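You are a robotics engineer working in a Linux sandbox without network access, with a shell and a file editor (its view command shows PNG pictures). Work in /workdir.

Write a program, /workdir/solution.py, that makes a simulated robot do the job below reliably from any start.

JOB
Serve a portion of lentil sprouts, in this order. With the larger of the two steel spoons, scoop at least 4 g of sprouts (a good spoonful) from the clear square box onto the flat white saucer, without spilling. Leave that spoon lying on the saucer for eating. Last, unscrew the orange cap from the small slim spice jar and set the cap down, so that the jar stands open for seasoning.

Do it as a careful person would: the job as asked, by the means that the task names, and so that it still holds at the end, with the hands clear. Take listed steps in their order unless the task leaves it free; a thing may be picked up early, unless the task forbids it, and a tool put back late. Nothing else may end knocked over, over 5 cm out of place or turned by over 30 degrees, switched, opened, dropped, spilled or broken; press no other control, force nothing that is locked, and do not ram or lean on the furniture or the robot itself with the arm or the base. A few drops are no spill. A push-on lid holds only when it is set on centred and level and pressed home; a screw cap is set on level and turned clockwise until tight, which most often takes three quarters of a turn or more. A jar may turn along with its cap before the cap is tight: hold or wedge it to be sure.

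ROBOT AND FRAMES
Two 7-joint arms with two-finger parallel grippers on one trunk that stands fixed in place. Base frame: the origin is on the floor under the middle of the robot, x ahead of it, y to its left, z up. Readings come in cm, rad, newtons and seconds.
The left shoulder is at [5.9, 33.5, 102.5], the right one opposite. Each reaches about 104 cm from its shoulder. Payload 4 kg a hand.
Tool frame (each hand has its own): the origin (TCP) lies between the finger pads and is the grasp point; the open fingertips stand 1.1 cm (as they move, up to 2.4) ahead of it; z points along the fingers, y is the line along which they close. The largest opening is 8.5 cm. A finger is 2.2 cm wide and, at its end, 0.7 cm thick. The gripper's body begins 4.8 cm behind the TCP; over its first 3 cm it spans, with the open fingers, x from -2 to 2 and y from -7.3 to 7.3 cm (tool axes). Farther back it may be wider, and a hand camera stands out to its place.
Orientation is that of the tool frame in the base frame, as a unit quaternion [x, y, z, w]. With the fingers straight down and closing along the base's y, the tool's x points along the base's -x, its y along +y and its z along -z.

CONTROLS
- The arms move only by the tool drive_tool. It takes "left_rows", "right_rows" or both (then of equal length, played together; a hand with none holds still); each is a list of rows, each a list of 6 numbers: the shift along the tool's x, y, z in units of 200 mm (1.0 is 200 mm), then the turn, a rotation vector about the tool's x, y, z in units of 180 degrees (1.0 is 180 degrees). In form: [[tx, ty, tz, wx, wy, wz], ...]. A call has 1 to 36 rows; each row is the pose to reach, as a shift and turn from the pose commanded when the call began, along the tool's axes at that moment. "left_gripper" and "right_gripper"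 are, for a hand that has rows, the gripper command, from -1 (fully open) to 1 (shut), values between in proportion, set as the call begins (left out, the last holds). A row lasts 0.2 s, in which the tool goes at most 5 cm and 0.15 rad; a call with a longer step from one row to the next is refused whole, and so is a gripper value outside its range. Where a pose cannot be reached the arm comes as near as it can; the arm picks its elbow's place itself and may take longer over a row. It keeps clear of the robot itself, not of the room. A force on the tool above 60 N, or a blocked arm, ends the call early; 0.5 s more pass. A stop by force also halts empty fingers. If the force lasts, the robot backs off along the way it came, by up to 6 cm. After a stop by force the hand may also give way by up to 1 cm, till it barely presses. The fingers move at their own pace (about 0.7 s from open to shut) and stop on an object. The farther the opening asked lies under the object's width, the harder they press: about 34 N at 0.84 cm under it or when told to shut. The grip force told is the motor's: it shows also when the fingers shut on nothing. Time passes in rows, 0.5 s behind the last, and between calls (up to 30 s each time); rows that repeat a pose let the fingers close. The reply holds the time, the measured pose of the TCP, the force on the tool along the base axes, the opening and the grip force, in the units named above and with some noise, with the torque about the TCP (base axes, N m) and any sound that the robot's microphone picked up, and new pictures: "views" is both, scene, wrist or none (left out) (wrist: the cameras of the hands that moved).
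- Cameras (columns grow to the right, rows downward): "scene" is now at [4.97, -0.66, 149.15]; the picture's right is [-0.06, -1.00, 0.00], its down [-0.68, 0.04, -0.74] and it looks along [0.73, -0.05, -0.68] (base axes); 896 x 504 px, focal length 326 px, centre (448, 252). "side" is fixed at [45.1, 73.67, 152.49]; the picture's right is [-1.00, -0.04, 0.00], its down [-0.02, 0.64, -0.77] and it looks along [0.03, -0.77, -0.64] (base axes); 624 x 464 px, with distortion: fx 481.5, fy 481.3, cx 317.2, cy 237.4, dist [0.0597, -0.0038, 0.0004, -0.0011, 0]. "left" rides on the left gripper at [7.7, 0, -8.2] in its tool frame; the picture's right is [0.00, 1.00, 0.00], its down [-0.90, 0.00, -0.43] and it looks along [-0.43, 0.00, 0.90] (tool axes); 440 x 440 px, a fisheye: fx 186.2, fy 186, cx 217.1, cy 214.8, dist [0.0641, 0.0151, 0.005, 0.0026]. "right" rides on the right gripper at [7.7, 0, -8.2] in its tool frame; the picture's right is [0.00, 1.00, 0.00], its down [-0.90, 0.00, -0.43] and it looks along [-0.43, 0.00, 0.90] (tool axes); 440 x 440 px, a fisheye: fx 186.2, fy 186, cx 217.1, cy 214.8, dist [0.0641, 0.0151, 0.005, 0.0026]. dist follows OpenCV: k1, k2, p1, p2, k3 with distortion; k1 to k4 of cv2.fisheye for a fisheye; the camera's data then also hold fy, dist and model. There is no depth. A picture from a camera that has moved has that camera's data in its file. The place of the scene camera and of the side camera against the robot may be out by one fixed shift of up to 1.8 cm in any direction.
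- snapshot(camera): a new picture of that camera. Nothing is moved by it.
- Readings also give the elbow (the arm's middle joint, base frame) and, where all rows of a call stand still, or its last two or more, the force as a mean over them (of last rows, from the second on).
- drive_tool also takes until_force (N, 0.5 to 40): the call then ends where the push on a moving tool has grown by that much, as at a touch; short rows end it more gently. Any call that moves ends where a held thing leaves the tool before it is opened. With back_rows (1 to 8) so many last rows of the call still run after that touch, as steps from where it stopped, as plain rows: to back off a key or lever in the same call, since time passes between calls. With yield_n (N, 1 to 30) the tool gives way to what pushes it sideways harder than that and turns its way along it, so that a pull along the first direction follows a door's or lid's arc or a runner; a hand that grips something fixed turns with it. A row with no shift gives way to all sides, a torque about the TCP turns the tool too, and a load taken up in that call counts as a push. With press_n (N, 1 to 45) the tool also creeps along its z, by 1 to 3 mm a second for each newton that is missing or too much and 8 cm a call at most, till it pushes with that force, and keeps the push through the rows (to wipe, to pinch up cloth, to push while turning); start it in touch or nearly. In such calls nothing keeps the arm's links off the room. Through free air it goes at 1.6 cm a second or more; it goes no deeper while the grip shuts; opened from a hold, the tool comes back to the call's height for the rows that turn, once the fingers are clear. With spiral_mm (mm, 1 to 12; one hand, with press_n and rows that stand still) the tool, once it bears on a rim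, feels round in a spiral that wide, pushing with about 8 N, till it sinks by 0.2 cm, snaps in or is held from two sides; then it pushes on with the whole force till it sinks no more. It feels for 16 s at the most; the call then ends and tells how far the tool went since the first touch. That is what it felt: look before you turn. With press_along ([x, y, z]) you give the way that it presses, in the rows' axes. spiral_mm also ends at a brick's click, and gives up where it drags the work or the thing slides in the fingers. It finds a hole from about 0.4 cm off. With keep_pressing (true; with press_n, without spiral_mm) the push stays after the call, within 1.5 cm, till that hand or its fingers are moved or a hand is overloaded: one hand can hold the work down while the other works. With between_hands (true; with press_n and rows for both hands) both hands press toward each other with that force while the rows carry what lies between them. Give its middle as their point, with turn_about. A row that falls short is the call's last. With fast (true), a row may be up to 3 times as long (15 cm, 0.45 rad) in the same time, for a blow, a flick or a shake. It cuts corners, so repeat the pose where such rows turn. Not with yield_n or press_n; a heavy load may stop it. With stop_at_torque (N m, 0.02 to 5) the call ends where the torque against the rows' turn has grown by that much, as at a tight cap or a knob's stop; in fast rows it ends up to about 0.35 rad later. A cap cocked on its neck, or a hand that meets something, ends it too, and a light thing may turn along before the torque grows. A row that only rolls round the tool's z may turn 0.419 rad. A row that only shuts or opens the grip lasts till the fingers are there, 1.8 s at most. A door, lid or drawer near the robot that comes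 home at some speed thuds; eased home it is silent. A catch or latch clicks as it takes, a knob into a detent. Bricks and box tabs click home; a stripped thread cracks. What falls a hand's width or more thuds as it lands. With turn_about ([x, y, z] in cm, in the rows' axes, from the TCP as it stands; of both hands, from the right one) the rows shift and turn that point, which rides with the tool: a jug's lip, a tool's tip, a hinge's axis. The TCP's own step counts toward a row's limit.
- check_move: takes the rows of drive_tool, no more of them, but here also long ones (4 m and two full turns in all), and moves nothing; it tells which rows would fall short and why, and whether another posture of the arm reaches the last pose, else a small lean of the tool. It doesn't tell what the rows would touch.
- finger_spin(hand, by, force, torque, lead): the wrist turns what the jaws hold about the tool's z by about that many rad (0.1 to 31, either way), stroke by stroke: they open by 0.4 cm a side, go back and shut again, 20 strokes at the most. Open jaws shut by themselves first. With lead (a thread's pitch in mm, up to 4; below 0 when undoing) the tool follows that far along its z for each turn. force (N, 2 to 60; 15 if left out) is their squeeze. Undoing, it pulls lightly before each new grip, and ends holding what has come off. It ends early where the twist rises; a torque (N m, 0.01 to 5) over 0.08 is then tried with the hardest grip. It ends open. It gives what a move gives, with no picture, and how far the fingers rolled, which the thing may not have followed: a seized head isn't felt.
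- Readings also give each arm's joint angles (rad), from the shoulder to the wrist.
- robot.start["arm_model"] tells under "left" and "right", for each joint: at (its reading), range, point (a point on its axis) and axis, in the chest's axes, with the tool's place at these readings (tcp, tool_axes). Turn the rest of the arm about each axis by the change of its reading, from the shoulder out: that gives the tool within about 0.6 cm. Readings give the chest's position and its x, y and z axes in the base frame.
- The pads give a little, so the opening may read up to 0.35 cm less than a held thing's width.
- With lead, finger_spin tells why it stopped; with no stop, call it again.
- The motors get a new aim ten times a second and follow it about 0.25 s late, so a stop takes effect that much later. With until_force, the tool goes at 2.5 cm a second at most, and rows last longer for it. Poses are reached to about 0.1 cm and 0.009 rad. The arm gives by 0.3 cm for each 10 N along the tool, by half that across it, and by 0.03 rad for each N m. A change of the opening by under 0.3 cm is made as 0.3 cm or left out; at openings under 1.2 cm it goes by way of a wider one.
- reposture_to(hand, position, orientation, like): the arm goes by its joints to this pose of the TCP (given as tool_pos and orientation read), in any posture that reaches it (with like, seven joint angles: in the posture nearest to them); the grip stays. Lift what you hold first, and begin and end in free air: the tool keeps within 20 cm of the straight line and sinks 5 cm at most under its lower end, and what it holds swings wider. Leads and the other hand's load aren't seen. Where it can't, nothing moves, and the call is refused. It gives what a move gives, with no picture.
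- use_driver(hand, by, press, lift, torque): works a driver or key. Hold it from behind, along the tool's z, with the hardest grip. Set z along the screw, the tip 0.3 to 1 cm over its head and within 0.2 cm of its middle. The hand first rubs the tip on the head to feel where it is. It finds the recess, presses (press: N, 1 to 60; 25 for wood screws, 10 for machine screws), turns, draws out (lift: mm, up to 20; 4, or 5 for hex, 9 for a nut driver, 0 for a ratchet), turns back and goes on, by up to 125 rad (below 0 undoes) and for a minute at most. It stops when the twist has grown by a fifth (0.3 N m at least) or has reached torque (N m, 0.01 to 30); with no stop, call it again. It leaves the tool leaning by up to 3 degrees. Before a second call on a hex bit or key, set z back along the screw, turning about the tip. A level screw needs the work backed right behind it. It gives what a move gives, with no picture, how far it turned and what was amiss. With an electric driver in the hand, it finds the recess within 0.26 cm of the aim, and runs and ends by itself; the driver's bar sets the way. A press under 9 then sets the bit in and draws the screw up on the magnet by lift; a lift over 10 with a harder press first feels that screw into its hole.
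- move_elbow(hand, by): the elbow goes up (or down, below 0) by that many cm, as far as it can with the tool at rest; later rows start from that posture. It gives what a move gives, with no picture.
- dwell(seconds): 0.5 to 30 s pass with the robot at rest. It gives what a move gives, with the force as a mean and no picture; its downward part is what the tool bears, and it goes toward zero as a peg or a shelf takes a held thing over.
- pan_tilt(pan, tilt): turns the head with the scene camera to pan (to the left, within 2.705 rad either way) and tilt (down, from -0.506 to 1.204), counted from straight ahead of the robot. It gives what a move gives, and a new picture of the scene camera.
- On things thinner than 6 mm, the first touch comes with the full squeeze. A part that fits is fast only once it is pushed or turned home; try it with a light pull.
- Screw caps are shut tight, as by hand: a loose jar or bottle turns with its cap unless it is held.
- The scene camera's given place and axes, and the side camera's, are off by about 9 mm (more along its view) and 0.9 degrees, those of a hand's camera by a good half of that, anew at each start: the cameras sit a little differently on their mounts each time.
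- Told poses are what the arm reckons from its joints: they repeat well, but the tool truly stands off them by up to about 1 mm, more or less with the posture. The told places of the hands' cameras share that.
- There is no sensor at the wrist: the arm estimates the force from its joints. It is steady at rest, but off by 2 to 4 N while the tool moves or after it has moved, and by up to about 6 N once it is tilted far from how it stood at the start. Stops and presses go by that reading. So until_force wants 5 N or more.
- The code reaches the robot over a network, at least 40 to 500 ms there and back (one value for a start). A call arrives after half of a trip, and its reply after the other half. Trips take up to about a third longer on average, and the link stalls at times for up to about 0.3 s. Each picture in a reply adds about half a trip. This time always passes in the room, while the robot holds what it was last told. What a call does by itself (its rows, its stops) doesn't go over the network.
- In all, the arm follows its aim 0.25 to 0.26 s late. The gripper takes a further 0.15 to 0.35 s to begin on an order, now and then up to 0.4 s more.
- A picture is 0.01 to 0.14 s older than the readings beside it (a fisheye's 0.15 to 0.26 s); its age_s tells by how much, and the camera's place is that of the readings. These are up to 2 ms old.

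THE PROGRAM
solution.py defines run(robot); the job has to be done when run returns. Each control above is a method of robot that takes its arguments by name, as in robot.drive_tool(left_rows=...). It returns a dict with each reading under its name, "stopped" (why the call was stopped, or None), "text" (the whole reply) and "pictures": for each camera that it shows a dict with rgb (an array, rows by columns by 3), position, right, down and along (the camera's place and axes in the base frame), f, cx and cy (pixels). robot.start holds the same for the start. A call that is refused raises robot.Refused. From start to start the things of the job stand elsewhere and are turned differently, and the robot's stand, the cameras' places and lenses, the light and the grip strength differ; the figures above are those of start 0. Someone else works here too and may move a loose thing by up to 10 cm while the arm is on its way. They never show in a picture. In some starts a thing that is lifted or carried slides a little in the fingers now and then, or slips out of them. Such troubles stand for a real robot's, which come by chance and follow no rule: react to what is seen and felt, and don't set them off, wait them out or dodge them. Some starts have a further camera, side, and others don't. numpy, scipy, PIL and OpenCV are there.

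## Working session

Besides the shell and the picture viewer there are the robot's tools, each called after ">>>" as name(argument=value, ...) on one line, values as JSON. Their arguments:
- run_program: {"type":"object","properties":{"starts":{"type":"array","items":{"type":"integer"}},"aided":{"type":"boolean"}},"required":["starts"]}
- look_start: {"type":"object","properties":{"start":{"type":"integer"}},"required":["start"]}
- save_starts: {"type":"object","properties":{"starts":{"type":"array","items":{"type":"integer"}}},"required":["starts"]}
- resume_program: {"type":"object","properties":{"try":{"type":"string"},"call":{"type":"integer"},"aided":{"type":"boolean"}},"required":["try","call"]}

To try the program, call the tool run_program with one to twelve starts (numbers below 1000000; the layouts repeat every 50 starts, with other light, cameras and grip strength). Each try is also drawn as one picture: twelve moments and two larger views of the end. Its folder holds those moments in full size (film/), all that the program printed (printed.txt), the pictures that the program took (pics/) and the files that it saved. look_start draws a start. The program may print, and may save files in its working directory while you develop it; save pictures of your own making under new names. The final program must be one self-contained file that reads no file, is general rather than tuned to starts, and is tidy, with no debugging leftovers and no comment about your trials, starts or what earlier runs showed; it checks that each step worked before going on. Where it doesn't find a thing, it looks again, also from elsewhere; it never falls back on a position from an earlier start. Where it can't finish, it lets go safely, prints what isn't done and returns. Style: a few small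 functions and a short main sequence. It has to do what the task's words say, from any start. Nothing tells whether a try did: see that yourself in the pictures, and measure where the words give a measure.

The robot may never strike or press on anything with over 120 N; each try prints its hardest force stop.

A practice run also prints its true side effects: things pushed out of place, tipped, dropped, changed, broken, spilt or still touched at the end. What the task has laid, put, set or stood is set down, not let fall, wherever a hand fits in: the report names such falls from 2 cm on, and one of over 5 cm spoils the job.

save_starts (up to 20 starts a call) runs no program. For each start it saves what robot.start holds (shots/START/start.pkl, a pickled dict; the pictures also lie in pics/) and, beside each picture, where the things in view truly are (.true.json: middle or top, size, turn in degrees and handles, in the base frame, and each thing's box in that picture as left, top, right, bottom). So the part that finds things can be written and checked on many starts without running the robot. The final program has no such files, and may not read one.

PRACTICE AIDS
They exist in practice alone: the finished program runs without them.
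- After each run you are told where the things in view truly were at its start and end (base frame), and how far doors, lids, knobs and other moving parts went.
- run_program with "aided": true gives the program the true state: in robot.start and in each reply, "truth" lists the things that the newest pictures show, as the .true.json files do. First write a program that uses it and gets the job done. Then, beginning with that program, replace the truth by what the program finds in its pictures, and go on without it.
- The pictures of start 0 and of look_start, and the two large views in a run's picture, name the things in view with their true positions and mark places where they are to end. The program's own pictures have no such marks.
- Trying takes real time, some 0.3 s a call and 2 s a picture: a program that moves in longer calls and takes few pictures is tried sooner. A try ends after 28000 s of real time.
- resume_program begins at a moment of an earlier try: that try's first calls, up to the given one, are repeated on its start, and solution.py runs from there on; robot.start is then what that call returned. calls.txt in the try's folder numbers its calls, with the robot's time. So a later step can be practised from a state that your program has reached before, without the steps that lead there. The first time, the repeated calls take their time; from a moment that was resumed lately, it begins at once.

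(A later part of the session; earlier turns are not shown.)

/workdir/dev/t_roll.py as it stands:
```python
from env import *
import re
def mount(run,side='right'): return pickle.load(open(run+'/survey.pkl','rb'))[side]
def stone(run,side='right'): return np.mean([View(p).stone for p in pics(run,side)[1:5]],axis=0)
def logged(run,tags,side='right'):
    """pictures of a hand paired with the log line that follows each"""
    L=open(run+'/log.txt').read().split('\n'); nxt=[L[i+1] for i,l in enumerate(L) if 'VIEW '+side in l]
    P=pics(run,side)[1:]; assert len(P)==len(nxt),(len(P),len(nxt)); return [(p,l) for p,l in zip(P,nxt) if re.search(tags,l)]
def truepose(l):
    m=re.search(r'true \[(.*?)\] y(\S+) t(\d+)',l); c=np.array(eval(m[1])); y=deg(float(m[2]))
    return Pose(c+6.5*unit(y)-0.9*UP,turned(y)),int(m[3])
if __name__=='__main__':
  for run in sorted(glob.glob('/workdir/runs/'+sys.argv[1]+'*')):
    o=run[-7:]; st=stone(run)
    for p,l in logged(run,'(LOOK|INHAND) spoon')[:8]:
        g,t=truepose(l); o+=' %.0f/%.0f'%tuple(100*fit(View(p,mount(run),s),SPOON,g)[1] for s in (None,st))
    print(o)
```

```bash
cd /workdir; cut -c1-240 runs/034_start273/log.txt | sed -n 25,135p
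```

```text
 27  48.3 SURVEY spoon true [65.4, -18.0, 90.9] y138.0 t0 err [ 0.27 -0.36  0.  ] 1deg
 27  48.3 PLAN spoon [-8.5   0.    2.38] [ 0. -0. -1.] (array([ 70., -16.,  90.]), 15)
 28  76.6   go r 22 [ 67.18 -19.65 101.37] w 2.83 F [ 0. -1.  0.] Tz 0.19 q [0.47 1.67 2.02] el 129  
 29  76.6   VIEW right
 29  76.6 LOOK spoon off 0.3 true [65.4, -18.0, 90.9] y138.0 t0 err [ 0.09 -0.1   0.  ] 0deg r0.85 n1 
 30  78.5   go r 5 [ 67.   -19.44  94.88] w 2.83 F [-0. -0.  2.] Tz 0.18 q [0.48 1.48 1.97] el 128  
 31  78.5   VIEW right
 31  78.5 LOOK spoon off 0.1 true [65.4, -18.0, 90.9] y138.0 t0 err [ 0.1 -0.   0. ] 1deg r0.77 n1 
 32  79.9   go r 3 [ 67.01 -19.32  94.93] w 0.0 F [-0. -1.  1.] Tz 0.22 q [0.48 1.48 1.96] el 128  
 33  82.1   go r 8 [ 67.09 -19.28  93.66] w 0.0 F [-0. -1.  1.] Tz 0.08 q [0.48 1.45 1.96] el 128 stopped in row 8 (right hand): the force on the tool changed by as much as was asked; the commanded pose now lies on the row's line, as far al
 33  82.1 PRESSED
 34  83.1   go r 2 [ 66.97 -19.3   94.3 ] w 0.0 F [ 1. -1. -0.] Tz 0.09 q [0.48 1.47 1.96] el 128  
 35  84.9   go r 3 [ 66.97 -19.3   94.31] w 2.81 F [ 1. -1. -0.] Tz 0.09 q [0.48 1.47 1.96] el 128  
 36  86.4   go r 4 [ 66.99 -19.28  92.38] w 2.81 F [-1. -0.  3.] Tz 0.19 q [0.48 1.42 1.95] el 128  
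 37  88.2   go r 3 [ 67.   -19.29  92.43] w 0.97 F [-0.  0.  2.] Tz 0.15 q [0.48 1.42 1.95] el 128  
 38  89.5   go r 3 [ 66.98 -19.29  95.29] w 0.97 F [ 0. -1. -2.] Tz 0.09 q [0.47 1.49 1.97] el 128  
 39  94.7   go r 23 [ 61.75 -18.2   95.29] w 0.97 F [ 1. -2. -1.] Tz 0.1 q [ 0.1   1.31 -0.06] el 134  
 40  97.4   go r 12 [ 61.75 -18.2   92.44] w 0.97 F [ 1. -1.  2.] Tz 0.08 q [ 0.11  1.24 -0.06] el 134 stopped in row 11 (right hand): the force on the tool changed by as much as was asked; the commanded pose now lies on the row's line, as 
 41  99.2   go r 3 [ 61.75 -18.2   92.44] w 2.69 F [ 1. -1.  2.] Tz 0.1 q [ 0.11  1.24 -0.06] el 134  
 42 100.6   go r 4 [ 61.8  -18.2   96.37] w 2.69 F [ 0. -1. -0.] Tz 0.04 q [ 0.1   1.34 -0.05] el 134  
 43 101.8   go r 3 [ 61.79 -18.2  100.93] w 2.69 F [ 1. -0. -1.] Tz 0.23 q [ 0.1   1.47 -0.05] el 135  
 43 101.8 PLAN spoon [-10.97   0.     2.63] [ 0.48 -0.   -0.88] None
 44 103.6   go r 5 [ 59.45 -18.96 101.61] w 2.69 F [ 1. -2.  0.] Tz 0.24 q [ 0.09  0.61 -0.07] el 143  
 45 103.6   VIEW right
 45 103.6 LOOK spoon off 0.2 true [63.8, -17.6, 90.9] y16.0 t4 err [ 0.13 -0.01  0.  ] -0deg r0.70 n1 
 46 105.6   go r 5 [ 59.65 -18.82  95.11] w 2.69 F [-0. -0.  2.] Tz 0.25 q [ 0.13  0.41 -0.09] el 141  
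 47 105.6   VIEW right
 47 105.6 LOOK spoon off 0.4 true [63.8, -17.6, 90.9] y16.0 t4 err [-0.   -0.17  0.  ] 1deg r0.90 n1 
 48 107.0   go r 3 [ 59.52 -19.15  95.1 ] w 0.0 F [-0. -0.  2.] Tz 0.2 q [ 0.11  0.41 -0.04] el 141  
 49 109.2   go r 8 [ 59.57 -19.13  93.29] w 0.0 F [-1. -0.  6.] Tz 0.13 q [ 0.12  0.35 -0.05] el 141  
 49 109.2 PRESSED
 50 110.2   go r 2 [ 59.58 -19.11  94.61] w 0.0 F [ 1. -1. -0.] Tz 0.16 q [ 0.11  0.4  -0.04] el 141  
 51 111.8   go r 3 [ 59.58 -19.1   94.61] w 2.81 F [ 1. -1. -1.] Tz 0.16 q [ 0.11  0.4  -0.04] el 141  
 52 113.2   go r 4 [ 59.52 -19.11  92.59] w 2.81 F [-1.  1.  1.] Tz 0.14 q [ 0.12  0.34 -0.05] el 141  
 53 115.0   go r 3 [ 59.53 -19.12  92.64] w 1.08 F [-1.  0.  2.] Tz 0.09 q [ 0.13  0.34 -0.05] el 141  
 54 116.8   go r 6 [ 59.58 -19.09 101.61] w 1.08 F [-0. -1.  0.] Tz 0.07 q [ 0.07  0.61 -0.01] el 143  
 54 116.8 PLAN sprout box 39 lean -13
 55 120.1   go r 13 [ 42.11  -4.03 104.46] w 1.08 F [ 1. -2. -0.] Tz 0.21 q [ 0.09  0.91 -0.07] el 144  
 56 120.1   VIEW right
 56 120.1 LOOK sprout box off 0.7 true [50.0, 3.0, 93.3] y-90.0 t0 err [0.08 0.18 0.  ] r0.89 n1 | held [ 3.09 -0.06  3.83] t10
 57 122.0   go r 5 [ 42.42  -3.08 107.73] w 1.08 F [ 0.  0. -1.] Tz 0.18 q [ 0.14  1.81 -0.11] el 138  
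 58 122.0   VIEW right
 58 122.0 LOOK sprout box off 0.3 true [50.0, 3.0, 93.3] y-90.0 t0 err [-0.19  0.08  0.  ] r0.95 n1 | held [3.19 0.02 3.85] t42
 59 123.4   go r 3 [ 42.11  -3.17 104.08] w 1.08 F [ 0. -1. -2.] Tz 0.02 q [ 0.14  1.69 -0.12] el 137  
 60 123.4   VIEW right
 60 123.4 LOOK sprout box off 0.4 true [50.0, 3.0, 93.3] y-90.0 t0 err [0.18 0.32 0.  ] r0.99 n1 | held [3.17 0.   3.85] t42
 61 125.3   go r 6 [ 44.1   -1.68 101.57] w 1.08 F [-0. -0.  2.] Tz 0.1 q [ 0.15  1.59 -0.12] el 137  
 62 127.1   go r 6 [45.52 -0.53 99.02] w 1.08 F [ 0. -1.  1.] Tz 0.12 q [ 0.16  1.28 -0.13] el 139  
 63 129.0   go r 6 [44.71 -1.2  99.21] w 1.08 F [ 0.  0. -1.] Tz 0.09 q [ 0.16  0.89 -0.14] el 142  
 64 130.7   go r 6 [ 43.31  -2.44 100.18] w 1.08 F [ 0. -1. -0.] Tz 0.24 q [ 0.08  0.52 -0.07] el 144  
 65 132.5   go r 6 [ 43.57  -2.61 100.62] w 1.08 F [-0. -1.  0.] Tz 0.01 q [-0.17  0.62  0.15] el 144  
 66 134.4   go r 6 [ 43.19  -2.16 100.62] w 1.08 F [-1. -2. -1.] Tz 0.31 q [ 0.3   0.63 -0.3 ] el 144  
 67 136.2   go r 6 [ 42.97  -2.13 100.75] w 1.08 F [-0. -3.  0.] Tz 0.42 q [ 0.47  0.52 -0.46] el 144  
 68 138.0   go r 6 [ 42.94  -2.59 100.96] w 1.08 F [-1. -1. -0.] Tz 0.17 q [ 0.18  0.23 -0.17] el 144  
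 69 138.0   VIEW right
 69 138.0 FULL True 11
 69 138.0 PLAN saucer 19 lean 35
 70 141.3   go r 12 [ 43.13  17.83 100.92] w 1.08 F [-1. -1. -0.] Tz 0.26 q [ 0.65  0.72 -1.24] el 139  
 71 141.3   VIEW right
 71 141.3 LOOK saucer off 0.2 true [53.6, 21.6, 90.9] y90.0 t0 err [ 0.06 -0.04  0.  ] r0.59 n8 | held [ 3.11 -0.05  3.77] t11
 72 142.9   go r 4 [43.05 17.9  96.67] w 1.08 F [-1. -1. -0.] Tz 0.18 q [ 0.6   0.69 -1.21] el 138  
 73 142.9   VIEW right
 73 142.9 LOOK saucer off 0.2 true [53.6, 21.6, 90.9] y90.0 t0 err [-0.16 -0.08  0.  ] r0.49 n8 | held [3.04 0.01 3.79] t7
 74 142.9   VIEW right
 74 142.9 SEEN x w 1.08 dip -2 pitch -8 true [47.4, 19.4, 95.4] y19.0 t7 err [0.03 0.02 0.29] -0deg
 74 142.9 PLAN saucer 19 lean 32
 75 147.8   go r 19 [44.41 16.51 99.07] w 1.08 F [-1. -1. -1.] Tz -0.02 q [-0.3   0.69 -0.5 ] el 137  
 76 153.2   go r 24 [ 44.84  17.04 101.97] w 1.08 F [-2. -1. -2.] Tz -0.08 q [-0.7   0.52 -0.35] el 133  
 77 157.6   go r 19 [43.33 22.73 99.49] w 1.08 F [ 1. -2.  0.] Tz 0.35 q [ 0.32  1.13 -0.87] el 134  
 78 157.6   VIEW right
 78 157.6 GRAMS sprouts area 14.1 [47.3, 24.1, 97.2] 19.0
 79 158.9   go r 3 [ 43.3   22.73 103.85] w 1.08 F [ 2. -0.  0.] Tz 0.1 q [ 0.3   1.25 -0.83] el 135  
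 79 158.9 PLAN saucer 19 lean 25
 80 160.5   go r 4 [ 44.1   20.31 100.27] w 1.08 F [-0. -1.  0.] Tz 0.18 q [ 0.36  1.   -0.91] el 136  
 81 160.5   VIEW right
 81 160.5 LOOK saucer off 0.1 true [53.6, 21.6, 90.9] y90.0 t0 err [-0.11 -0.06  0.  ] r0.73 n1 | held [3.1  0.01 3.81] t4
 82 161.8   go r 3 [44.15 20.34 98.21] w 1.08 F [ 0. -0.  2.] Tz 0.28 q [ 0.37  0.95 -0.93] el 136  
 83 161.8   VIEW right
 83 161.8 LOOK saucer off 0.2 true [53.6, 21.6, 90.9] y90.0 t0 err [0.01 0.05 0.  ] r0.79 n1 | held [3.13 0.05 3.82] t4
 84 161.8   VIEW right
 84 161.8 SEEN x w 1.08 dip 0 pitch 3 true [48.3, 21.8, 96.2] y19.0 t4 err [-0.03  0.04  0.1 ] 0deg
 84 161.8 PLAN saucer 19 lean 25
 85 163.7   go r 4 [44.23 20.47 95.74] w 1.08 F [ 0. -3.  1.] Tz 0.33 q [ 0.38  0.9  -0.95] el 135  
 86 165.7   go r 7 [44.24 20.51 93.92] w 1.08 F [-0. -1.  1.] Tz 0.23 q [ 0.39  0.85 -0.97] el 135  
 87 165.7   VIEW right
 87 165.7 PRE [48.4, 22.0, 91.9] 19.0 4
 88 167.4   go r 3 [44.24 20.51 93.93] w 2.44 F [-0. -1.  1.] Tz 0.23 q [ 0.39  0.85 -0.97] el 135  
 89 167.4   VIEW right
 89 167.4 POST [45.9, 21.4, 91.5] 38.0 7
 90 169.4   go r 6 [44.22 20.5  98.01] w 2.44 F [-0. -2. -0.] Tz 0.18 q [ 0.37  0.95 -0.93] el 136  
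 91 170.6   go r 3 [ 44.28  20.53 103.91] w 2.44 F [-1. -1.  1.] Tz 0.24 q [ 0.35  1.11 -0.87] el 137  
 92 170.6   VIEW right
 92 170.6 GRAMS steel area 13.0 [45.7, 21.5, 91.5] 29.0
 93 171.8   go r 2 [ 44.25  20.52 105.88] w 2.44 F [ 0. -2.  1.] Tz 0.3 q [ 0.34  1.16 -0.84] el 137  
 93 171.8 PLAN jar 7 room 0.4
 94 174.3   go r 9 [ 53.34  32.82 102.88] w 6.05 F [-1. -0.  0.] Tz 0.3 q [ 0.93  0.87 -1.75] el 123  
 95 174.3   VIEW right
 95 174.3 LOOK spice jar off 0.4 true [61.0, 34.0, 99.4] y127.0 t0 err [-0.1  -0.01  0.  ] r0.73 n1 
 96 176.1   go r 5 [56.5  33.45 96.98] w 6.05 F [-0. -2. -1.] Tz 0.29 q [ 0.93  0.81 -1.81] el 118  
 97 176.1   VIEW right
 97 176.1 LOOK spice jar off 0.1 true [61.0, 34.0, 99.4] y127.0 t0 err [-0.16 -0.04  0.  ] r0.83 n1 
 98 177.6   go r 4 [60.12 33.81 94.24] w 6.05 F [-0. -3.  0.] Tz 0.49 q [ 0.92  0.79 -1.78] el 115  
 99 177.6   VIEW right
 99 177.6 LOOK spice jar off 0.1 true [61.0, 34.0, 99.4] y127.0 t0 err [-0.1  -0.06  0.  ] r0.89 n1 
100 179.9   go r 3 [60.11 33.86 94.28] w 4.28 F [-1. -2.  0.] Tz 0.53 q [ 0.92  0.8  -1.78] el 115  
100 179.9 PLAN cap [68.9  27.94 92.3 ] 60 work [52.9  47.94] 37 h 11 mid [57.26 40.3 ]
101 182.0   go r 6 [ 60.14  33.8  105.16] w 4.28 F [ 1. -2. -2.] Tz 0.53 q [ 0.87  0.89 -1.56] el 121  
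102 187.4   go r 24 [ 52.23  47.46 105.22] w 4.28 F [-1. -2. -0.] Tz 0.3 q [ 0.96  0.41 -1.45] el 123  
103 189.2   go r 6 [52.24 47.42 97.26] w 4.28 F [-1. -2. -2.] Tz 0.25 q [ 1.06  0.3  -1.75] el 118  
104 192.1   go r 12 [52.32 47.5  94.27] w 4.28 F [-1. -3.  4.] Tz 0.44 q [ 1.07  0.27 -1.85] el 116 stopped in row 11 (right hand): the force on the tool changed by as much as was asked; the commanded pose now lies on the row's line, as far
105 192.1   VIEW right
```

View /workdir/runs/034_start273/film.png

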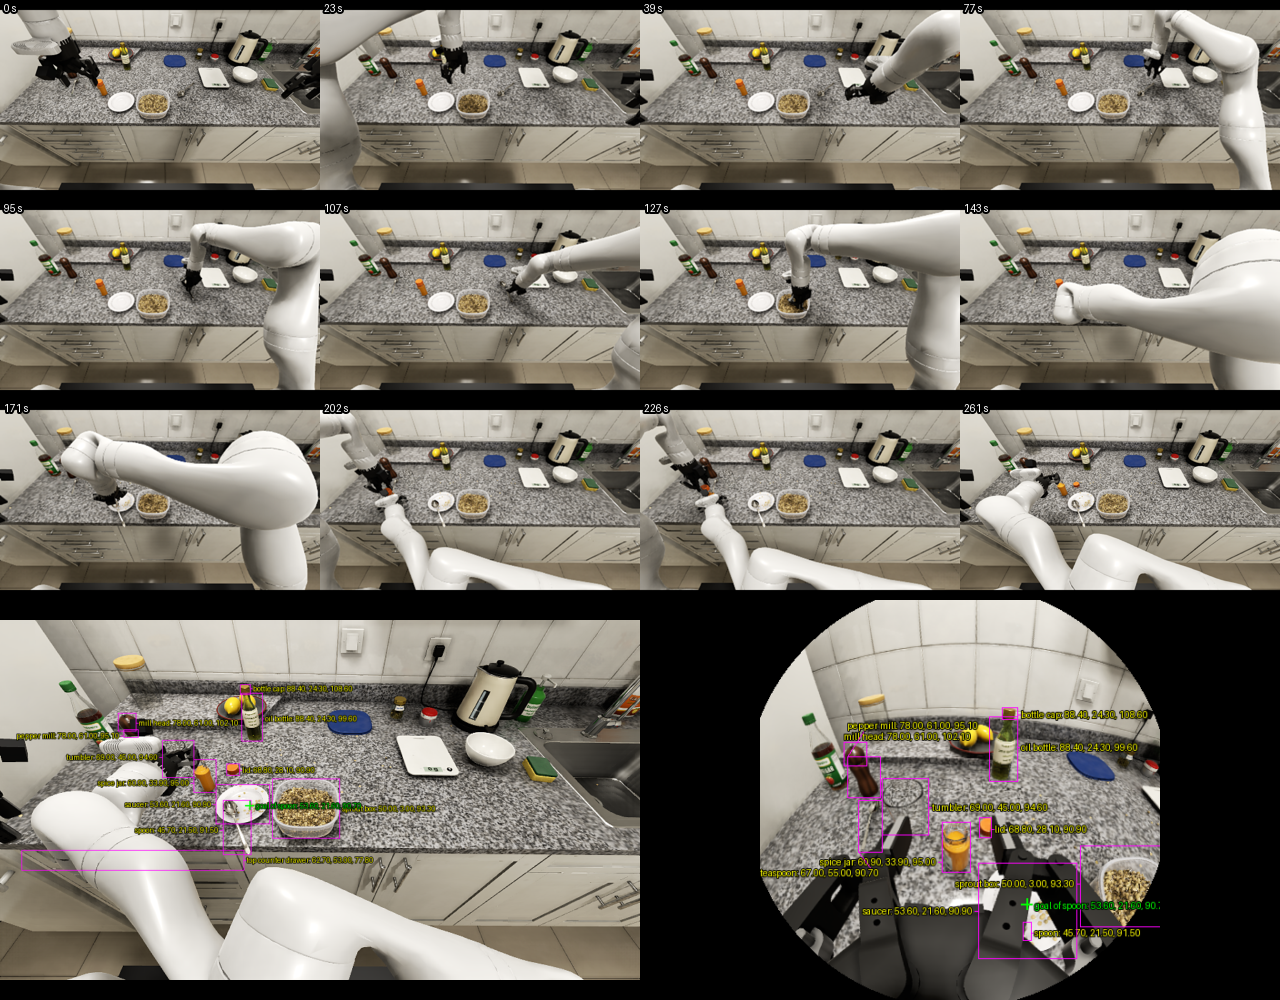

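```bash
cd /workdir; cat src/f_spoon.py
```

```text
# ---------------------------------------------------------------- the spoon

SPOON_LINE = np.outer(np.linspace(-16, 3, 20), [1, 0, 0]) + UP
SPOON_OPENING = 2.8
PINCH = np.array([-0.9, 0, 1.7])    # where the pads hold the handle, in the tool frame
SAUCER_SWINGS = (-30, -20, -40, -10, -50, 0, -65, 15)       # degrees between the spoon and the arm's way outward
HEAP_LEFT, BOWL_LEFT = -2.0, 2.0    # of the saucer's middle; a bowl laid on sprouts would flick them out
PORTION = 4.5                       # grams, with a margin over the 4 that are asked for
GRAMS_PER_CM2 = 0.5                 # of sprouts that lie thinly spread; a heap weighs more


class NoGrasp(Trouble):
    """The fingers can't get round the spoon where it lies."""


def spoon_grasp(back, lean, roll=0.0):
    """A tool pose in the spoon's frame, with the fingertips astride the handle and just off the counter."""
    axes = turned(0.0, roll=roll) @ hand(0.0, lean)
    corner = 1.1 * abs(axes[2, 0]) + (SPOON_OPENING / 2 + 0.7) * abs(axes[2, 1])
    return Pose(np.array([-back, 0, 0.85]) - axes[:, 2] * (2.3 - (corner - 0.77) / axes[2, 2]), axes)


def spoon_press(back, lean, heading):
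    """A tool pose in the spoon's frame with the fingertips' lowest part under the middle of the handle."""
    axes = hand(heading, lean)
    return Pose([-back, 0, 0.1] - axes @ [-1.1 * np.sign(lean), 0, 2.3], axes)


WORKING_GRASPS = [spoon_grasp(back, lean) for back in (10.0, 9.0) for lean in (0.5, 0.6, 0.42)]
MOVING_GRASPS = [spoon_grasp(back, lean, roll) for roll in (0.0, 0.2, -0.2, 0.3, -0.3)
                 for lean in (0.25, 0.0, 0.5, -0.25, 0.7) for back in (8.5, 10.5, 7.0, 12.0)]
LEANING_GRASPS = [spoon_grasp(back, lean) for back in (10.0, 11.0, 12.0, 13.0) for lean in (0.5, 0.35, 0.2)]
PRESSES = [spoon_press(back, lean, heading) for back in (8.5, 11.0, 6.5) for lean in (0.0, -0.25, -0.5, 0.25)
           for heading in deg(range(0, 360, 30))]


def grasp_stages(grasp):
    return [grasp.moved(height * UP) for height in (9, 2.5, 0)]


def can_grasp(kitchen, spoon, grasp):
    tool = spoon @ grasp
    points = tool.carry(hand_points(SPOON_OPENING))
    return (kitchen.right.at_ease(tool) and kitchen.right.at_ease(tool.moved(9 * UP))
            and points[:, 2].min() > TOP - 0.3 and kitchen.room(points) > 0)


def handier_places(kitchen):
    """Free places at which the spoon could be taken up for work, the nearest and most open first."""
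    arm, spoon = kitchen.right, kitchen.where[SPOON]
    ground, found = kitchen.free_ground(spoon.carry(SPOON_LINE), 3), []
    for bowl in grid((58, -24), (12, 20), 4.0, 0.0).reshape(-1, 3):
        for swing in deg([0, 25, -25, 50, -50, 70, -70]):
            place = Pose(bowl, turned(arm.outward(bowl) + swing))
            line = place.carry(SPOON_LINE)
            space = min(ground(line).min(), kitchen.room(line) - 5)
            if space > 0.5 and can_grasp(kitchen, place, WORKING_GRASPS[0]):
                way = apart(line[10], spoon.carry(SPOON_LINE)[10])
                found.append((0.15 * way + abs(swing) - min(space, 4), len(found), place))
    return [place for _, _, place in sorted(found)]


def plan_spoon_grasp(kitchen):
    """A grasp to work with; failing that, another grasp and a place to move the spoon to first."""
    arm, spoon = kitchen.right, kitchen.where[SPOON]
    for grasp in WORKING_GRASPS:
        if can_grasp(kitchen, spoon, grasp) and arm.reaches([spoon @ stage for stage in grasp_stages(grasp)]):
            return grasp_stages(grasp)[:2], (grasp, None)
    places = handier_places(kitchen)
    for grasp in (grasp for grasp in MOVING_GRASPS if can_grasp(kitchen, spoon, grasp)):
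        over = grasp_stages(grasp)[0]
        for place in itertools.islice((place for place in places if can_grasp(kitchen, place, grasp)), 2):
            if arm.reaches([spoon @ over, spoon @ grasp, spoon @ over, place @ over, place @ grasp]):
                return grasp_stages(grasp)[:2], (grasp, place)
    raise NoGrasp('the hand finds no way to take the spoon')


def plan_drag(kitchen):
    """Where the shut fingertips can press on the handle, and a shift that brings the spoon into the open."""
    arm, spoon, points = kitchen.right, kitchen.where[SPOON], hand_points(-1.0)
    line = spoon.carry(SPOON_LINE)
    ground = kitchen.free_ground(line, 3)
    away = max(ring(6.0, 24), key=lambda by: min(kitchen.room(line + by), 2 * ground(line + by).min() + 2)
               + 2 * any(can_grasp(kitchen, spoon.moved(by), grasp) for grasp in MOVING_GRASPS))

    def merit(press):
        """Room for the hand, a camera that stands on the open side, and fingertips that lie flat."""
        tool = spoon @ press.moved(UP)
        return min(kitchen.room(tool.carry(points)), 1.0) + 0.05 * tool.axes[:, 0] @ away - 8 * (1 + tool.axes[2, 2])
    for press in sorted(PRESSES, key=merit, reverse=True):
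        tools = [spoon @ stage for stage in grasp_stages(press)] + [(spoon @ press).moved(away)]
        if merit(press) > -1.8 and all(map(arm.at_ease, tools)) and arm.reaches(tools):
            return grasp_stages(press)[:2], (press, away)
    raise Trouble('the hand finds no way to the spoon')


def press_handle(arm, tool):
    """Press the shut fingertips lightly on the handle, which lays it level."""
    arm.go(tool.moved(2.5 * UP), tool.moved(2.5 * UP), opening=0.0)
    arm.go(tool.moved(0.45 * UP), step=0.3, touch=7)


def drag_spoon(kitchen):
    arm = kitchen.right
    press, away = kitchen.approach(arm, SPOON, lambda: plan_drag(kitchen), 0.0)
    press_handle(arm, kitchen.where[SPOON] @ press)
    arm.shift(away, step=0.5, press=8, exact=False)
    arm.rise(11)
    kitchen.where[SPOON] = kitchen.where[SPOON].moved(away)


def reach_leaning_spoon(kitchen):
    """Bring the fingers astride the handle where it sticks out of the box."""
    arm = kitchen.right
    for grasp in LEANING_GRASPS:
        over, near, tool = (kitchen.where[SPOON] @ stage for stage in grasp_stages(grasp))
        if kitchen.room(tool.carry(hand_points(1.0))) > 0 and arm.reaches([over, tool]):
            arm.go(over, near, step=3.0, opening=SPOON_OPENING)
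            arm.go(tool, step=0.4, touch=6)
            return None
    raise Trouble('the hand finds no way to the spoon in the box')


def reach_spoon(kitchen):
    """Bring the fingers astride the handle; returns a place if the spoon has to be moved there first."""
    arm = kitchen.right
    if kitchen.where[SPOON].place[2] > TOP + 0.5:
        return reach_leaning_spoon(kitchen)
    grasp, place = kitchen.approach(arm, SPOON, lambda: plan_spoon_grasp(kitchen), SPOON_OPENING)
    tool = kitchen.where[SPOON] @ grasp
    press_handle(arm, tool)
    arm.go(tool.moved(2 * UP))
    arm.go(arm.pose, arm.pose, opening=SPOON_OPENING)
    arm.go(tool, step=0.7)
    return place


def carry_height(kitchen, grasp, goal):
    """How high the spoon has to be carried on its way to a goal."""
    arm = kitchen.right
    points = np.vstack([hand_points(1.0), grasp.inverse().carry(SPOON_LINE)])
    tools = [arm.pose_of(aim).moved(3 * UP) for aim in arm.route([goal], 2.0, 0.15)]
    return 3 if all(kitchen.room(tool.carry(points)) > 2.5 for tool in tools) else 9


def take_spoon(kitchen):
    """Pick the spoon up for work; returns how far the fingers lean toward its bowl."""
    arm = kitchen.right
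    for _ in range(5):
        try:
            place = reach_spoon(kitchen)
        except NoGrasp:
            drag_spoon(kitchen)
            continue
        grasp = kitchen.where[SPOON].inverse() @ arm.pose
        arm.grip(0.65, 1.5)
        if place is None:
            arm.rest = 12, arm.pose
            arm.shift((TOP + 9 - kitchen.where[SPOON].place[2]) * UP, step=2.0)
            return np.arcsin(grasp.axes[0, 2])
        arm.rest = carry_height(kitchen, grasp, place @ grasp), place @ grasp
        arm.put_down()
        arm.rise(11)
        kitchen.where[SPOON] = place
    raise Trouble('the spoon cannot be brought to lie handily')


def held_spoon(arm, lean):
    """The tool's pose in the frame of the spoon that it holds. The handle tapers, so the opening tells where."""
    along, axes = 1.6 - 11.7 * arm.width, hand(0.0, lean)
    return Pose([along, 0, handle_height(along)] - axes @ PINCH, axes)


def seen_spoon(arm, lean):
    """The same, with the lean that the hand's camera shows: the spoon may dip in the fingers."""
    view = arm.view()
    tint, (points, normals) = steel_on_china(view), spoon_outline(view.place)

    def match(grasp):
        spoon = arm.pose @ grasp.inverse()
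        return np.nansum(contrast(view, tint, spoon.carry(points), normals @ spoon.axes.T, 0.35))
    return max((held_spoon(arm, lean + dip) for dip in np.arange(-0.16, 0.5, 0.02)), key=match)


def bowl_path(grasp, heading, steps):
    """Tool poses that put the bowl at (ahead, left, height) from a middle, with a pitch and roll in degrees."""
    return [Pose(turned(heading) @ step[:3], turned(heading, *deg(step[3:]))) @ grasp for step in np.array(steps)]


def plan_bowl_path(kitchen, shape, grasp, options):
    """The first of some (swing, steps) that the arm can go through at a thing, as tool poses in its frame."""
    arm, thing = kitchen.right, kitchen.where[shape]
    points = np.vstack([hand_points(arm.width), grasp.inverse().carry(SPOON_LINE)])
    for strict in (True, False):
        for swing, steps in options:
            path = bowl_path(grasp, arm.outward(thing.place) + deg(swing), steps)
            tools = [thing @ pose for pose in path]
            swept = np.vstack([tool.carry(points) for tool in tools])
            clear = kitchen.room(swept, shape) > 0.7 and swept[:, 2].min() > TOP
            if clear and strict == all(map(arm.at_ease, tools)) and arm.reaches(tools):
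                return path
    raise Trouble(f'the spoon cannot be worked at the {shape.name}')


def scoop(kitchen, grasp):
    """Slide the bowl into the sprouts, bring it up full, and rock it so that loose ones fall back."""
    def steps(pitch):
        return [(0, 0, 10, 10, 0), (-3.5, 0, 8.5, pitch, 0), (-3.5, 0, 4.8, pitch, 0), (0, 0, 2, min(pitch, 38), 0),
                (3, 0, 1.5, 26, 0), (3, 0, 4, 14, 0), (2, 0, 7.5, 0, 0),
                (2, 0, 7.5, 3, 12), (2, 0, 7.5, 3, -12), (2, 0, 10.3, -10, 0)]

    def plan():
        path = plan_bowl_path(kitchen, BOX, grasp, [(swing, steps(pitch)) for pitch in (42, 36, 30)
                                                    for swing in (0, -20, 20, -40, 40, -60)])
        return path[:3], path[3:]
    stroke = kitchen.approach(kitchen.right, BOX, plan)
    kitchen.right.go(*[kitchen.where[BOX] @ pose for pose in stroke], step=0.6, turn=0.05, at_once=6)


def bowl_is_full(arm, grasp):
    view, spoon = arm.view(), arm.pose @ grasp.inverse()
    inside = np.vstack([ring(size, 16) * [1.5, 1, 0] for size in (0.4, 0.8, 1.2)]) + 1.4 * UP
    return np.nanmean(view.sample(view.warm, spoon.carry(inside)) > 0.27) > 0.3


def turn_over(kitchen):
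    """Pass the spoon to the left hand, which takes it from its other side and lays it down."""
    giver, taker, grasp, axes = kitchen.right, kitchen.left, spoon_grasp(7.0, 0.5), hand(0.0, 0.5)
    place = next((place for place in handier_places(kitchen) if taker.at_ease(place @ grasp.moved(18 * UP))), None)
    if place is None:
        raise Trouble('there is no place to turn the spoon over at')
    giving = Pose(at((52, -20), 18), turned(0.0, roll=deg(90))) @ Pose(-axes @ PINCH, axes)
    taking = Pose(at((55.5, -20), 18), turned(0.0, roll=-deg(90))) @ Pose(-axes @ (0.6 * PINCH), axes)
    giver.rise(19)
    giver.go(giving, step=2.0, turn=0.1)
    back = -6 * taking.axes[:, 2]
    taker.go(taking.moved(2 * back + 6 * UP), taking.moved(back), opening=SPOON_OPENING)
    taker.go(taking, step=1.0)
    taker.grip(0.55, 1.5)
    taker.rest = 12, place @ grasp
    giver.release()
    giver.shift(-8 * giving.axes[:, 2], step=1.5)
    giver.park()
    taker.put_down()
    kitchen.where[SPOON] = place


def fill_spoon(kitchen, lean):
    """Scoop until the bowl is seen to be full. One that stays empty is upside down."""
    arm = kitchen.right
    for _ in range(2):
        scoop(kitchen, held_spoon(arm, lean))
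        if bowl_is_full(arm, held_spoon(arm, lean)):
            return
    turn_over(kitchen)
    raise Trouble('the spoon was upside down, and has to be taken up again')


def path_at_saucer(kitchen, lean, steps):
    """Take the bowl through the first two steps; returns tool poses for the rest, to suit how the spoon sits then."""
    def plan(grasp):
        return plan_bowl_path(kitchen, SAUCER, grasp, [(swing, steps) for swing in SAUCER_SWINGS])
    arm = kitchen.right
    kitchen.approach(arm, SAUCER, lambda: (plan(held_spoon(arm, lean))[:2], None))
    return [kitchen.where[SAUCER] @ pose for pose in plan(seen_spoon(arm, lean))[2:]]


def covered(kitchen, left, by):
    """How many cm2 of the saucer are covered, within 4 cm of a place to the hand's left of its middle."""
    view = kitchen.right.view()
    middle = kitchen.where[SAUCER].place + left * unit(kitchen.right.pose.heading + np.pi / 2)
    points = grid(middle, (4, 4), 0.1, 0.9)
    points = points[np.linalg.norm((points - middle)[..., :2], axis=2) < 4]
    return np.sum(view.sample(by(view).astype(np.float32), points) > 0.5) * 0.1 ** 2


def pour(kitchen, lean):
    """Tip the bowl out just over the saucer, and see how much lies there then."""
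    steps = [(0, 0, 10.3, -10, 0), (0, 0, 5.3, -6, 0), (0, -0.2, 3.6, 0, 0), (-0.8, 0, 3.2, 22, 42),
             (-1.2, 0.2, 3.4, 30, 55), (-1.2, 0.6, 3.8, 35, 70), (-1.2, 1.1, 5, 35, 70), (1.5, 4.5, 6, 5, 0)]
    arm, path = kitchen.right, path_at_saucer(kitchen, lean, steps)
    arm.go(*path[:2], step=1.0, turn=0.07)
    arm.go(*path[2:-1], step=0.5, turn=0.04)
    arm.go(path[-1], step=1.5, turn=0.1)
    kitchen.served = GRAMS_PER_CM2 * covered(kitchen, HEAP_LEFT, lambda view: view.warm > 0.27)
    arm.rise(14)


def lay_spoon(kitchen, lean):
    """Rest the bowl beside the sprouts and the handle on the rim, with the fingertips just outside it."""
    arm = kitchen.right
    ahead = np.clip(-held_spoon(arm, lean).carry(PINCH)[0] - 9.3, 0, 1.6)
    steps = [(ahead, BOWL_LEFT, height, 3.5, 0) for height in (7, 5, 2.5, 0.72)]
    near, down = path_at_saucer(kitchen, lean, steps)
    arm.go(near, step=1.0, turn=0.07)
    arm.go(down, step=0.3, touch=6)
    arm.release(1.4)
    arm.shift(4 * UP, step=1.0, exact=False)
    arm.shift(6 * UP, exact=False)
    if covered(kitchen, BOWL_LEFT, lambda view: (view.warm < 0.27) & (view.pale < 0.85)) < 4:
        raise Trouble('the spoon is not seen on the saucer')


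def serve(kitchen):
    """Put a portion on the saucer and lay the spoon beside it."""
    kitchen.survey([BOX, SAUCER, JAR, SPOON])
    lean = take_spoon(kitchen)
    for spoonful in itertools.count():
        if kitchen.served >= PORTION:
            break
        if spoonful == 4:
            raise Trouble('too few sprouts reach the saucer')
        fill_spoon(kitchen, lean)
        pour(kitchen, lean)
    lay_spoon(kitchen, lean)
```

```bash
cd /workdir; ls runs/034_start273/pics | head -80; cat dev/t_rel.py; cat dev/t_seq.py; cat runs/034_start273/calls.txt | sed -n 75,105p
```

```text
000_left.json
000_left.png
000_right.json
000_right.png
000_scene.json
000_scene.png
000_side.json
000_side.png
006_left.json
006_left.png
010_left.json
010_left.png
014_left.json
014_left.png
017_left.json
017_left.png
022_right.json
022_right.png
026_right.json
026_right.png
030_right.json
030_right.png
033_right.json
033_right.png
037_right.json
037_right.png
040_right.json
040_right.png
059_right.json
059_right.png
061_right.json
061_right.png
074_right.json
074_right.png
076_right.json
076_right.png
078_right.json
078_right.png
089_right.json
089_right.png
092_right.json
092_right.png
095_right.json
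095_right.png
096_right.json
096_right.png
102_right.json
102_right.png
106_right.json
106_right.png
109_right.json
109_right.png
110_right.json
110_right.png
114_right.json
114_right.png
116_right.json
116_right.png
120_right.json
120_right.png
124_right.json
124_right.png
126_right.json
126_right.png
128_right.json
128_right.png
138_right.json
138_right.png
164_left.json
164_left.png
176_right.json
176_right.png
import glob,re,ast,numpy as np,sys
rows=[]
for f in sorted(glob.glob('/workdir/runs/*/log.txt')):
    L=open(f).read().splitlines()
    for i,l in enumerate(L):
        m=re.search(r'PRE (\[.*\]) (\S+) (\S+)',l)
        if not m: continue
        post=next((x for x in L[i:i+6] if 'POST' in x),None)
        if not post: continue
        n=re.search(r'POST (\[.*\]) (\S+) (\S+)',post)
        a,b=np.array(ast.literal_eval(m[1])),np.array(ast.literal_eval(n[1]))
        seen=[x for x in L[:i] if 'SEEN' in x]
        go=[x for x in L[:i] if ' go r' in x][-1]
        plan=[x for x in L[:i] if 'PLAN saucer' in x][-1]
        sa=[x for x in L[:i] if 'LOOK saucer' in x and 'true' in x]
        if not sa: continue
        s=np.array(ast.literal_eval(re.search(r'true (\[.*?\])',sa[-1])[1]))
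        tcp=np.array([float(v) for v in re.search(r'\[(.*?)\]',go)[1].split()])
        w=float(re.search(r'w (\S+)',go)[1]); F=re.search(r'F (\[.*?\])',go)[1]
        h=np.radians(float(m[2])); u=np.array([np.cos(h),np.sin(h),0]); v=np.array([-np.sin(h),np.cos(h),0])
        print(f.split('/')[3],f'z{a[2]:.1f} t{m[3]:>2} -> d{np.linalg.norm((b-a)[:2]):.1f} dy{float(n[2])-float(m[2]):+4.0f} t{n[3]:>2} | w{w:.2f} lean{plan.split()[-1]} bowl a{(a-s)@u+6.5:+.1f} l{(a-s)@v:+.1f} tcp a{(tcp-s)@u:.1f} z{tcp[2]-90:.2f} end {np.linalg.norm((b-s)[:2]):.1f}',F,'STOP'*('stopped' in go))
from t_roll import *
# t_seq.py RUN t0 t1 [cols] : the right hand's pictures in a time span
run='/workdir/runs/'+sys.argv[1]; tiles=[]; cols=int(sys.argv[4]) if len(sys.argv)>4 else 4
for p,l in logged(run,'.'):
    if float(sys.argv[2])<=float(l.split()[1])<=float(sys.argv[3]):
        im=np.ascontiguousarray(p['rgb'][0:340,40:400]).astype(np.uint8); cv2.putText(im,' '.join(l.split()[1:3]),(5,335),0,.5,(255,255,0),1); tiles.append(im)
tiles=tiles[:12]
while len(tiles)%cols: tiles.append(tiles[0]*0)
cv2.imwrite('/tmp/a.png',np.vstack([np.hstack(tiles[i:i+cols]) for i in range(0,len(tiles),cols)])[...,::-1])
75 141.4 s snapshot
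76 142.9 s drive_tool
77 143.0 s snapshot
78 143.2 s snapshot
79 143.4 s check_move
80 147.8 s drive_tool
81 153.2 s drive_tool
82 157.6 s drive_tool
83 157.7 s snapshot
84 158.9 s drive_tool
85 159.1 s check_move
86 160.5 s drive_tool
87 160.6 s snapshot
88 161.8 s drive_tool
89 161.9 s snapshot
90 162.1 s snapshot
91 162.3 s check_move
92 163.7 s drive_tool
93 165.7 s drive_tool
94 165.8 s snapshot
95 167.4 s drive_tool
96 167.5 s snapshot
97 169.4 s drive_tool
98 170.6 s drive_tool
99 170.7 s snapshot
100 171.8 s drive_tool
101 171.9 s check_move
102 174.3 s drive_tool
103 174.4 s snapshot
104 176.1 s drive_tool
105 176.2 s snapshot
```

```bash
cd /workdir; python3 - <<'E'
import cv2,numpy as np
ims=[cv2.imread(f'runs/034_start273/pics/{n:03d}_right.png') for n in (102,110,114,116,120,124)]
ims=[cv2.resize(i[60:330,80:360],None,fx=1.8,fy=1.8,interpolation=cv2.INTER_CUBIC) for i in ims]
cv2.imwrite('/tmp/a.png',np.vstack([np.hstack(ims[:3]),np.hstack(ims[3:])]))
E
python3 dev/t_rel.py | tail -62
```

```text
028_start137 z91.8 t 5 -> d0.1 dy  -1 t 5 | w1.00 lean35 bowl a+1.6 l+2.1 tcp a-8.8 z4.01 end 5.3 [-0.  1.  2.] 
028_start138 z91.8 t 4 -> d0.0 dy  +0 t 5 | w1.08 lean25 bowl a+1.5 l+2.1 tcp a-9.5 z3.88 end 5.4 [1. 2. 2.] 
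029_start101 z91.9 t 4 -> d0.1 dy  -1 t 5 | w1.05 lean36 bowl a+1.7 l+2.6 tcp a-9.1 z3.88 end 5.5 [-3.  0. -1.] 
029_start105 z91.8 t 4 -> d0.1 dy  +0 t 4 | w1.00 lean35 bowl a+1.7 l+2.7 tcp a-8.6 z3.90 end 5.6 [-0.  0.  1.] 
029_start109 z91.8 t 4 -> d1.2 dy -13 t17 | w1.04 lean43 bowl a+1.6 l+2.5 tcp a-9.3 z3.83 end 4.3 [ 1. -0.  2.] 
029_start111 z91.9 t 1 -> d0.4 dy  +1 t 4 | w1.09 lean31 bowl a+1.4 l+2.6 tcp a-9.6 z3.73 end 6.2 [-1. -1.  0.] 
029_start153 z91.9 t 3 -> d0.0 dy  +0 t 5 | w1.09 lean23 bowl a+1.6 l+2.5 tcp a-9.3 z3.84 end 5.5 [-0. -0. -0.] 
029_start160 z91.9 t 3 -> d0.1 dy  -4 t15 | w1.08 lean26 bowl a+1.6 l+2.5 tcp a-9.3 z3.81 end 5.5 [0. 0. 2.] 
029_start163 z91.9 t 4 -> d0.3 dy  +0 t 5 | w1.08 lean24 bowl a+2.1 l+2.5 tcp a-8.9 z4.01 end 5.2 [-2. -1.  2.] 
029_start175 z91.9 t 2 -> d0.1 dy  -1 t 9 | w1.07 lean32 bowl a+1.8 l+2.7 tcp a-9.2 z3.80 end 5.5 [2. 1. 1.] 
029_start178 z91.9 t 4 -> d0.4 dy  -1 t 5 | w1.03 lean34 bowl a+2.1 l+2.7 tcp a-8.8 z3.92 end 5.3 [ 3. -0.  4.] 
029_start180 z91.9 t 5 -> d0.2 dy  +0 t 6 | w1.07 lean25 bowl a+2.0 l+2.5 tcp a-8.9 z3.97 end 5.2 [-1. -1.  2.] 
029_start183 z91.9 t 2 -> d0.1 dy  -1 t18 | w1.08 lean27 bowl a+1.7 l+2.7 tcp a-9.3 z3.84 end 5.5 [-0.  1.  0.] 
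029_start184 z91.5 t 3 -> d0.5 dy -11 t 5 | w0.81 lean42 bowl a-0.3 l+2.4 tcp a-8.7 z4.03 end 6.7 [2. 0. 0.] 
030_start154 z91.9 t 4 -> d0.4 dy  -3 t 5 | w1.07 lean26 bowl a+2.0 l+2.7 tcp a-9.0 z3.95 end 5.4 [ 0. -1.  3.] 
030_start161 z91.9 t 5 -> d0.0 dy  +0 t 5 | w0.99 lean44 bowl a+1.6 l+2.7 tcp a-8.8 z3.88 end 5.6 [0. 3. 3.] 
030_start172 z91.9 t 6 -> d0.4 dy  -2 t 5 | w1.04 lean41 bowl a+2.1 l+2.6 tcp a-9.1 z3.95 end 5.5 [1. 0. 3.] 
030_start173 z91.8 t 3 -> d4.0 dy  +7 t10 | w0.99 lean31 bowl a+1.4 l+2.5 tcp a-8.8 z3.90 end 9.3 [ 1. -1. -1.] 
030_start177 z91.9 t 3 -> d0.5 dy  -2 t 5 | w1.06 lean26 bowl a+2.2 l+2.6 tcp a-8.8 z4.00 end 5.4 [-2.  1.  3.] 
030_start200 z92.0 t 4 -> d0.2 dy  -4 t 3 | w1.08 lean28 bowl a+1.6 l+2.4 tcp a-9.4 z3.91 end 5.6 [-1.  0.  2.] 
030_start204 z91.8 t 4 -> d0.1 dy  -1 t 5 | w1.08 lean25 bowl a+1.8 l+2.7 tcp a-9.1 z3.92 end 5.5 [ 0. -0.  3.] 
030_start210 z91.9 t 2 -> d0.0 dy  +0 t 4 | w1.09 lean27 bowl a+1.5 l+2.5 tcp a-9.4 z3.76 end 5.6 [1. 1. 3.] 
030_start211 z93.0 t12 -> d0.4 dy  -2 t 4 | w1.08 lean41 bowl a+1.6 l+2.5 tcp a-9.8 z3.79 end 5.9 [-1. -1.  2.] 
030_start222 z91.9 t 6 -> d0.2 dy  +1 t 4 | w1.05 lean34 bowl a+2.1 l+2.6 tcp a-8.8 z4.03 end 5.1 [0. 1. 2.] 
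030_start225 z91.9 t 5 -> d0.1 dy  -1 t 7 | w0.99 lean41 bowl a+1.8 l+2.6 tcp a-8.6 z3.94 end 5.5 [-2. -2.  0.] 
030_start227 z92.1 t 1 -> d1.1 dy  -5 t 4 | w1.09 lean29 bowl a+1.5 l+2.4 tcp a-9.5 z3.87 end 6.6 [2. 1. 1.] 
031_start201 z91.9 t 4 -> d0.0 dy  +0 t 5 | w1.07 lean26 bowl a+1.9 l+2.2 tcp a-9.1 z3.89 end 5.1 [ 1. -0. -0.] 
031_start202 z91.8 t 3 -> d0.1 dy  +0 t 5 | w0.96 lean41 bowl a+1.2 l+1.8 tcp a-8.7 z3.97 end 5.5 [-4.  1.  2.] 
031_start203 z91.8 t 2 -> d0.4 dy  +6 t 3 | w1.04 lean33 bowl a+2.2 l+1.8 tcp a-8.7 z3.82 end 4.9 [-1. -2.  4.] 
031_start205 z91.9 t 3 -> d0.0 dy  -1 t 5 | w1.08 lean26 bowl a+2.0 l+2.0 tcp a-9.0 z3.95 end 4.9 [-2. -0.  2.] 
031_start206 z91.9 t 3 -> d0.0 dy  +0 t 5 | w1.08 lean27 bowl a+1.6 l+2.0 tcp a-9.3 z3.88 end 5.3 [ 0. -2.  3.] 
031_start207 z91.9 t 3 -> d0.0 dy  +0 t 5 | w1.04 lean36 bowl a+1.5 l+2.0 tcp a-9.2 z3.88 end 5.3 [-2.  3. -1.] 
031_start208 z91.9 t 3 -> d0.0 dy  +0 t 5 | w1.08 lean25 bowl a+1.8 l+2.0 tcp a-9.2 z3.92 end 5.1 [-1. -0.  2.] 
031_start209 z91.9 t 5 -> d0.1 dy  +0 t 5 | w1.04 lean33 bowl a+2.2 l+1.9 tcp a-9.0 z3.96 end 4.8 [-2.  1. -0.] 
031_start212 z91.9 t 5 -> d0.0 dy  +0 t 5 | w1.06 lean47 bowl a+1.6 l+2.1 tcp a-9.7 z3.78 end 5.3 [ 2. -0.  0.] 
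031_start213 z91.9 t 4 -> d0.5 dy  +4 t 5 | w1.03 lean36 bowl a+2.4 l+2.0 tcp a-8.7 z4.01 end 4.8 [1. 1. 4.] 
031_start214 z92.0 t 2 -> d0.0 dy  +0 t 5 | w1.09 lean27 bowl a+1.7 l+2.0 tcp a-9.5 z3.97 end 5.2 [2. 0. 2.] 
031_start215 z92.0 t 4 -> d0.0 dy  +0 t 5 | w1.09 lean26 bowl a+1.8 l+2.0 tcp a-9.2 z4.06 end 5.1 [ 0. -0.  0.] 
032_start216 z91.8 t 4 -> d0.0 dy  +0 t 5 | w1.07 lean27 bowl a+1.6 l+1.9 tcp a-9.2 z3.97 end 5.2 [1. 0. 2.] 
032_start217 z92.1 t 5 -> d0.0 dy  +1 t 5 | w1.08 lean31 bowl a+1.7 l+2.0 tcp a-9.5 z4.09 end 5.2 [0. 0. 2.] 
032_start218 z91.9 t 6 -> d0.0 dy  +0 t 5 | w1.07 lean23 bowl a+1.8 l+2.0 tcp a-8.9 z4.06 end 5.1 [0. 2. 2.] 
032_start219 z91.9 t 5 -> d0.1 dy  +0 t 5 | w1.07 lean23 bowl a+1.9 l+2.1 tcp a-9.3 z4.13 end 5.2 [ 0.  0. -1.] 
032_start220 z92.0 t 5 -> d0.1 dy  +0 t 5 | w1.09 lean25 bowl a+1.8 l+2.0 tcp a-9.3 z4.05 end 5.2 [0. 1. 1.] 
032_start221 z91.9 t 5 -> d0.0 dy  +0 t 5 | w0.99 lean29 bowl a+1.1 l+1.8 tcp a-9.2 z4.07 end 5.7 [-1.  0.  2.] 
032_start223 z91.9 t 4 -> d0.0 dy  +0 t 5 | w1.04 lean31 bowl a+1.3 l+1.9 tcp a-9.6 z4.08 end 5.5 [0. 0. 0.] 
032_start224 z92.1 t 4 -> d0.0 dy  +0 t 5 | w1.01 lean32 bowl a+0.7 l+2.1 tcp a-9.4 z4.12 end 6.2 [-2.  1.  0.] 
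032_start226 z91.9 t 4 -> d0.0 dy  +0 t 5 | w1.03 lean31 bowl a+1.1 l+2.0 tcp a-9.4 z3.97 end 5.7 [ 1.  3. -1.] 
032_start228 z92.2 t 4 -> d0.0 dy  +0 t 5 | w1.05 lean37 bowl a+1.0 l+2.0 tcp a-9.9 z4.42 end 5.9 [-0. -2.  1.] 
032_start229 z91.9 t 4 -> d0.0 dy  +0 t 5 | w1.08 lean25 bowl a+1.8 l+1.8 tcp a-9.3 z3.99 end 5.0 [1. 2. 1.] 
032_start230 z91.8 t 5 -> d0.0 dy  +0 t 5 | w1.08 lean31 bowl a+1.6 l+1.8 tcp a-9.4 z3.97 end 5.2 [ 0.  2. -1.] 
034_start231 z91.9 t 4 -> d0.0 dy  +0 t 5 | w1.08 lean25 bowl a+1.7 l+1.8 tcp a-9.3 z4.05 end 5.1 [-1. -1.  0.] 
034_start232 z91.7 t 7 -> d0.0 dy  +1 t 5 | w1.00 lean33 bowl a+0.7 l+1.8 tcp a-9.6 z4.06 end 6.1 [-0.  0.  2.] 
034_start233 z91.8 t 5 -> d0.0 dy  +0 t 5 | w0.99 lean34 bowl a+0.9 l+1.6 tcp a-9.3 z3.96 end 5.8 [ 0. -0. -1.] 
034_start234 z91.8 t 5 -> d0.0 dy  +0 t 8 | w1.07 lean22 bowl a+1.8 l+2.0 tcp a-9.1 z4.01 end 5.1 [ 1.  1. -3.] 
034_start235 z92.0 t 4 -> d0.4 dy  +5 t14 | w1.04 lean40 bowl a+1.1 l+1.7 tcp a-9.7 z4.01 end 5.9 [-2. -0.  2.] 
034_start236 z92.1 t 2 -> d0.0 dy  +0 t 5 | w1.09 lean29 bowl a+1.3 l+2.0 tcp a-9.7 z4.02 end 5.5 [-1. -0. -1.] 
034_start237 z92.1 t 3 -> d0.1 dy  +0 t 5 | w1.08 lean26 bowl a+1.4 l+1.9 tcp a-9.5 z4.01 end 5.4 [1. 1. 3.] 
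034_start238 z92.7 t 5 -> d0.2 dy  +1 t 8 | w1.04 lean30 bowl a+1.4 l+1.8 tcp a-9.4 z4.91 end 5.6 [-0.  2.  0.] STOP
034_start239 z91.8 t 5 -> d0.1 dy  +0 t 5 | w0.96 lean34 bowl a+0.4 l+2.0 tcp a-9.6 z4.07 end 6.5 [-0. -2.  1.] 
034_start273 z91.9 t 4 -> d2.6 dy +19 t 7 | w1.08 lean25 bowl a+1.7 l+2.1 tcp a-9.2 z3.92 end 7.7 [-0. -1.  1.] 
034_start278 z91.8 t 4 -> d0.0 dy  +0 t 5 | w1.08 lean26 bowl a+1.6 l+2.1 tcp a-9.5 z4.03 end 5.3 [-2. -1.  1.] 
034_start323 z91.8 t 5 -> d0.0 dy  +2 t 7 | w1.04 lean33 bowl a+1.3 l+2.2 tcp a-9.4 z3.98 end 5.6 [ 1.  1. -1.] 
```

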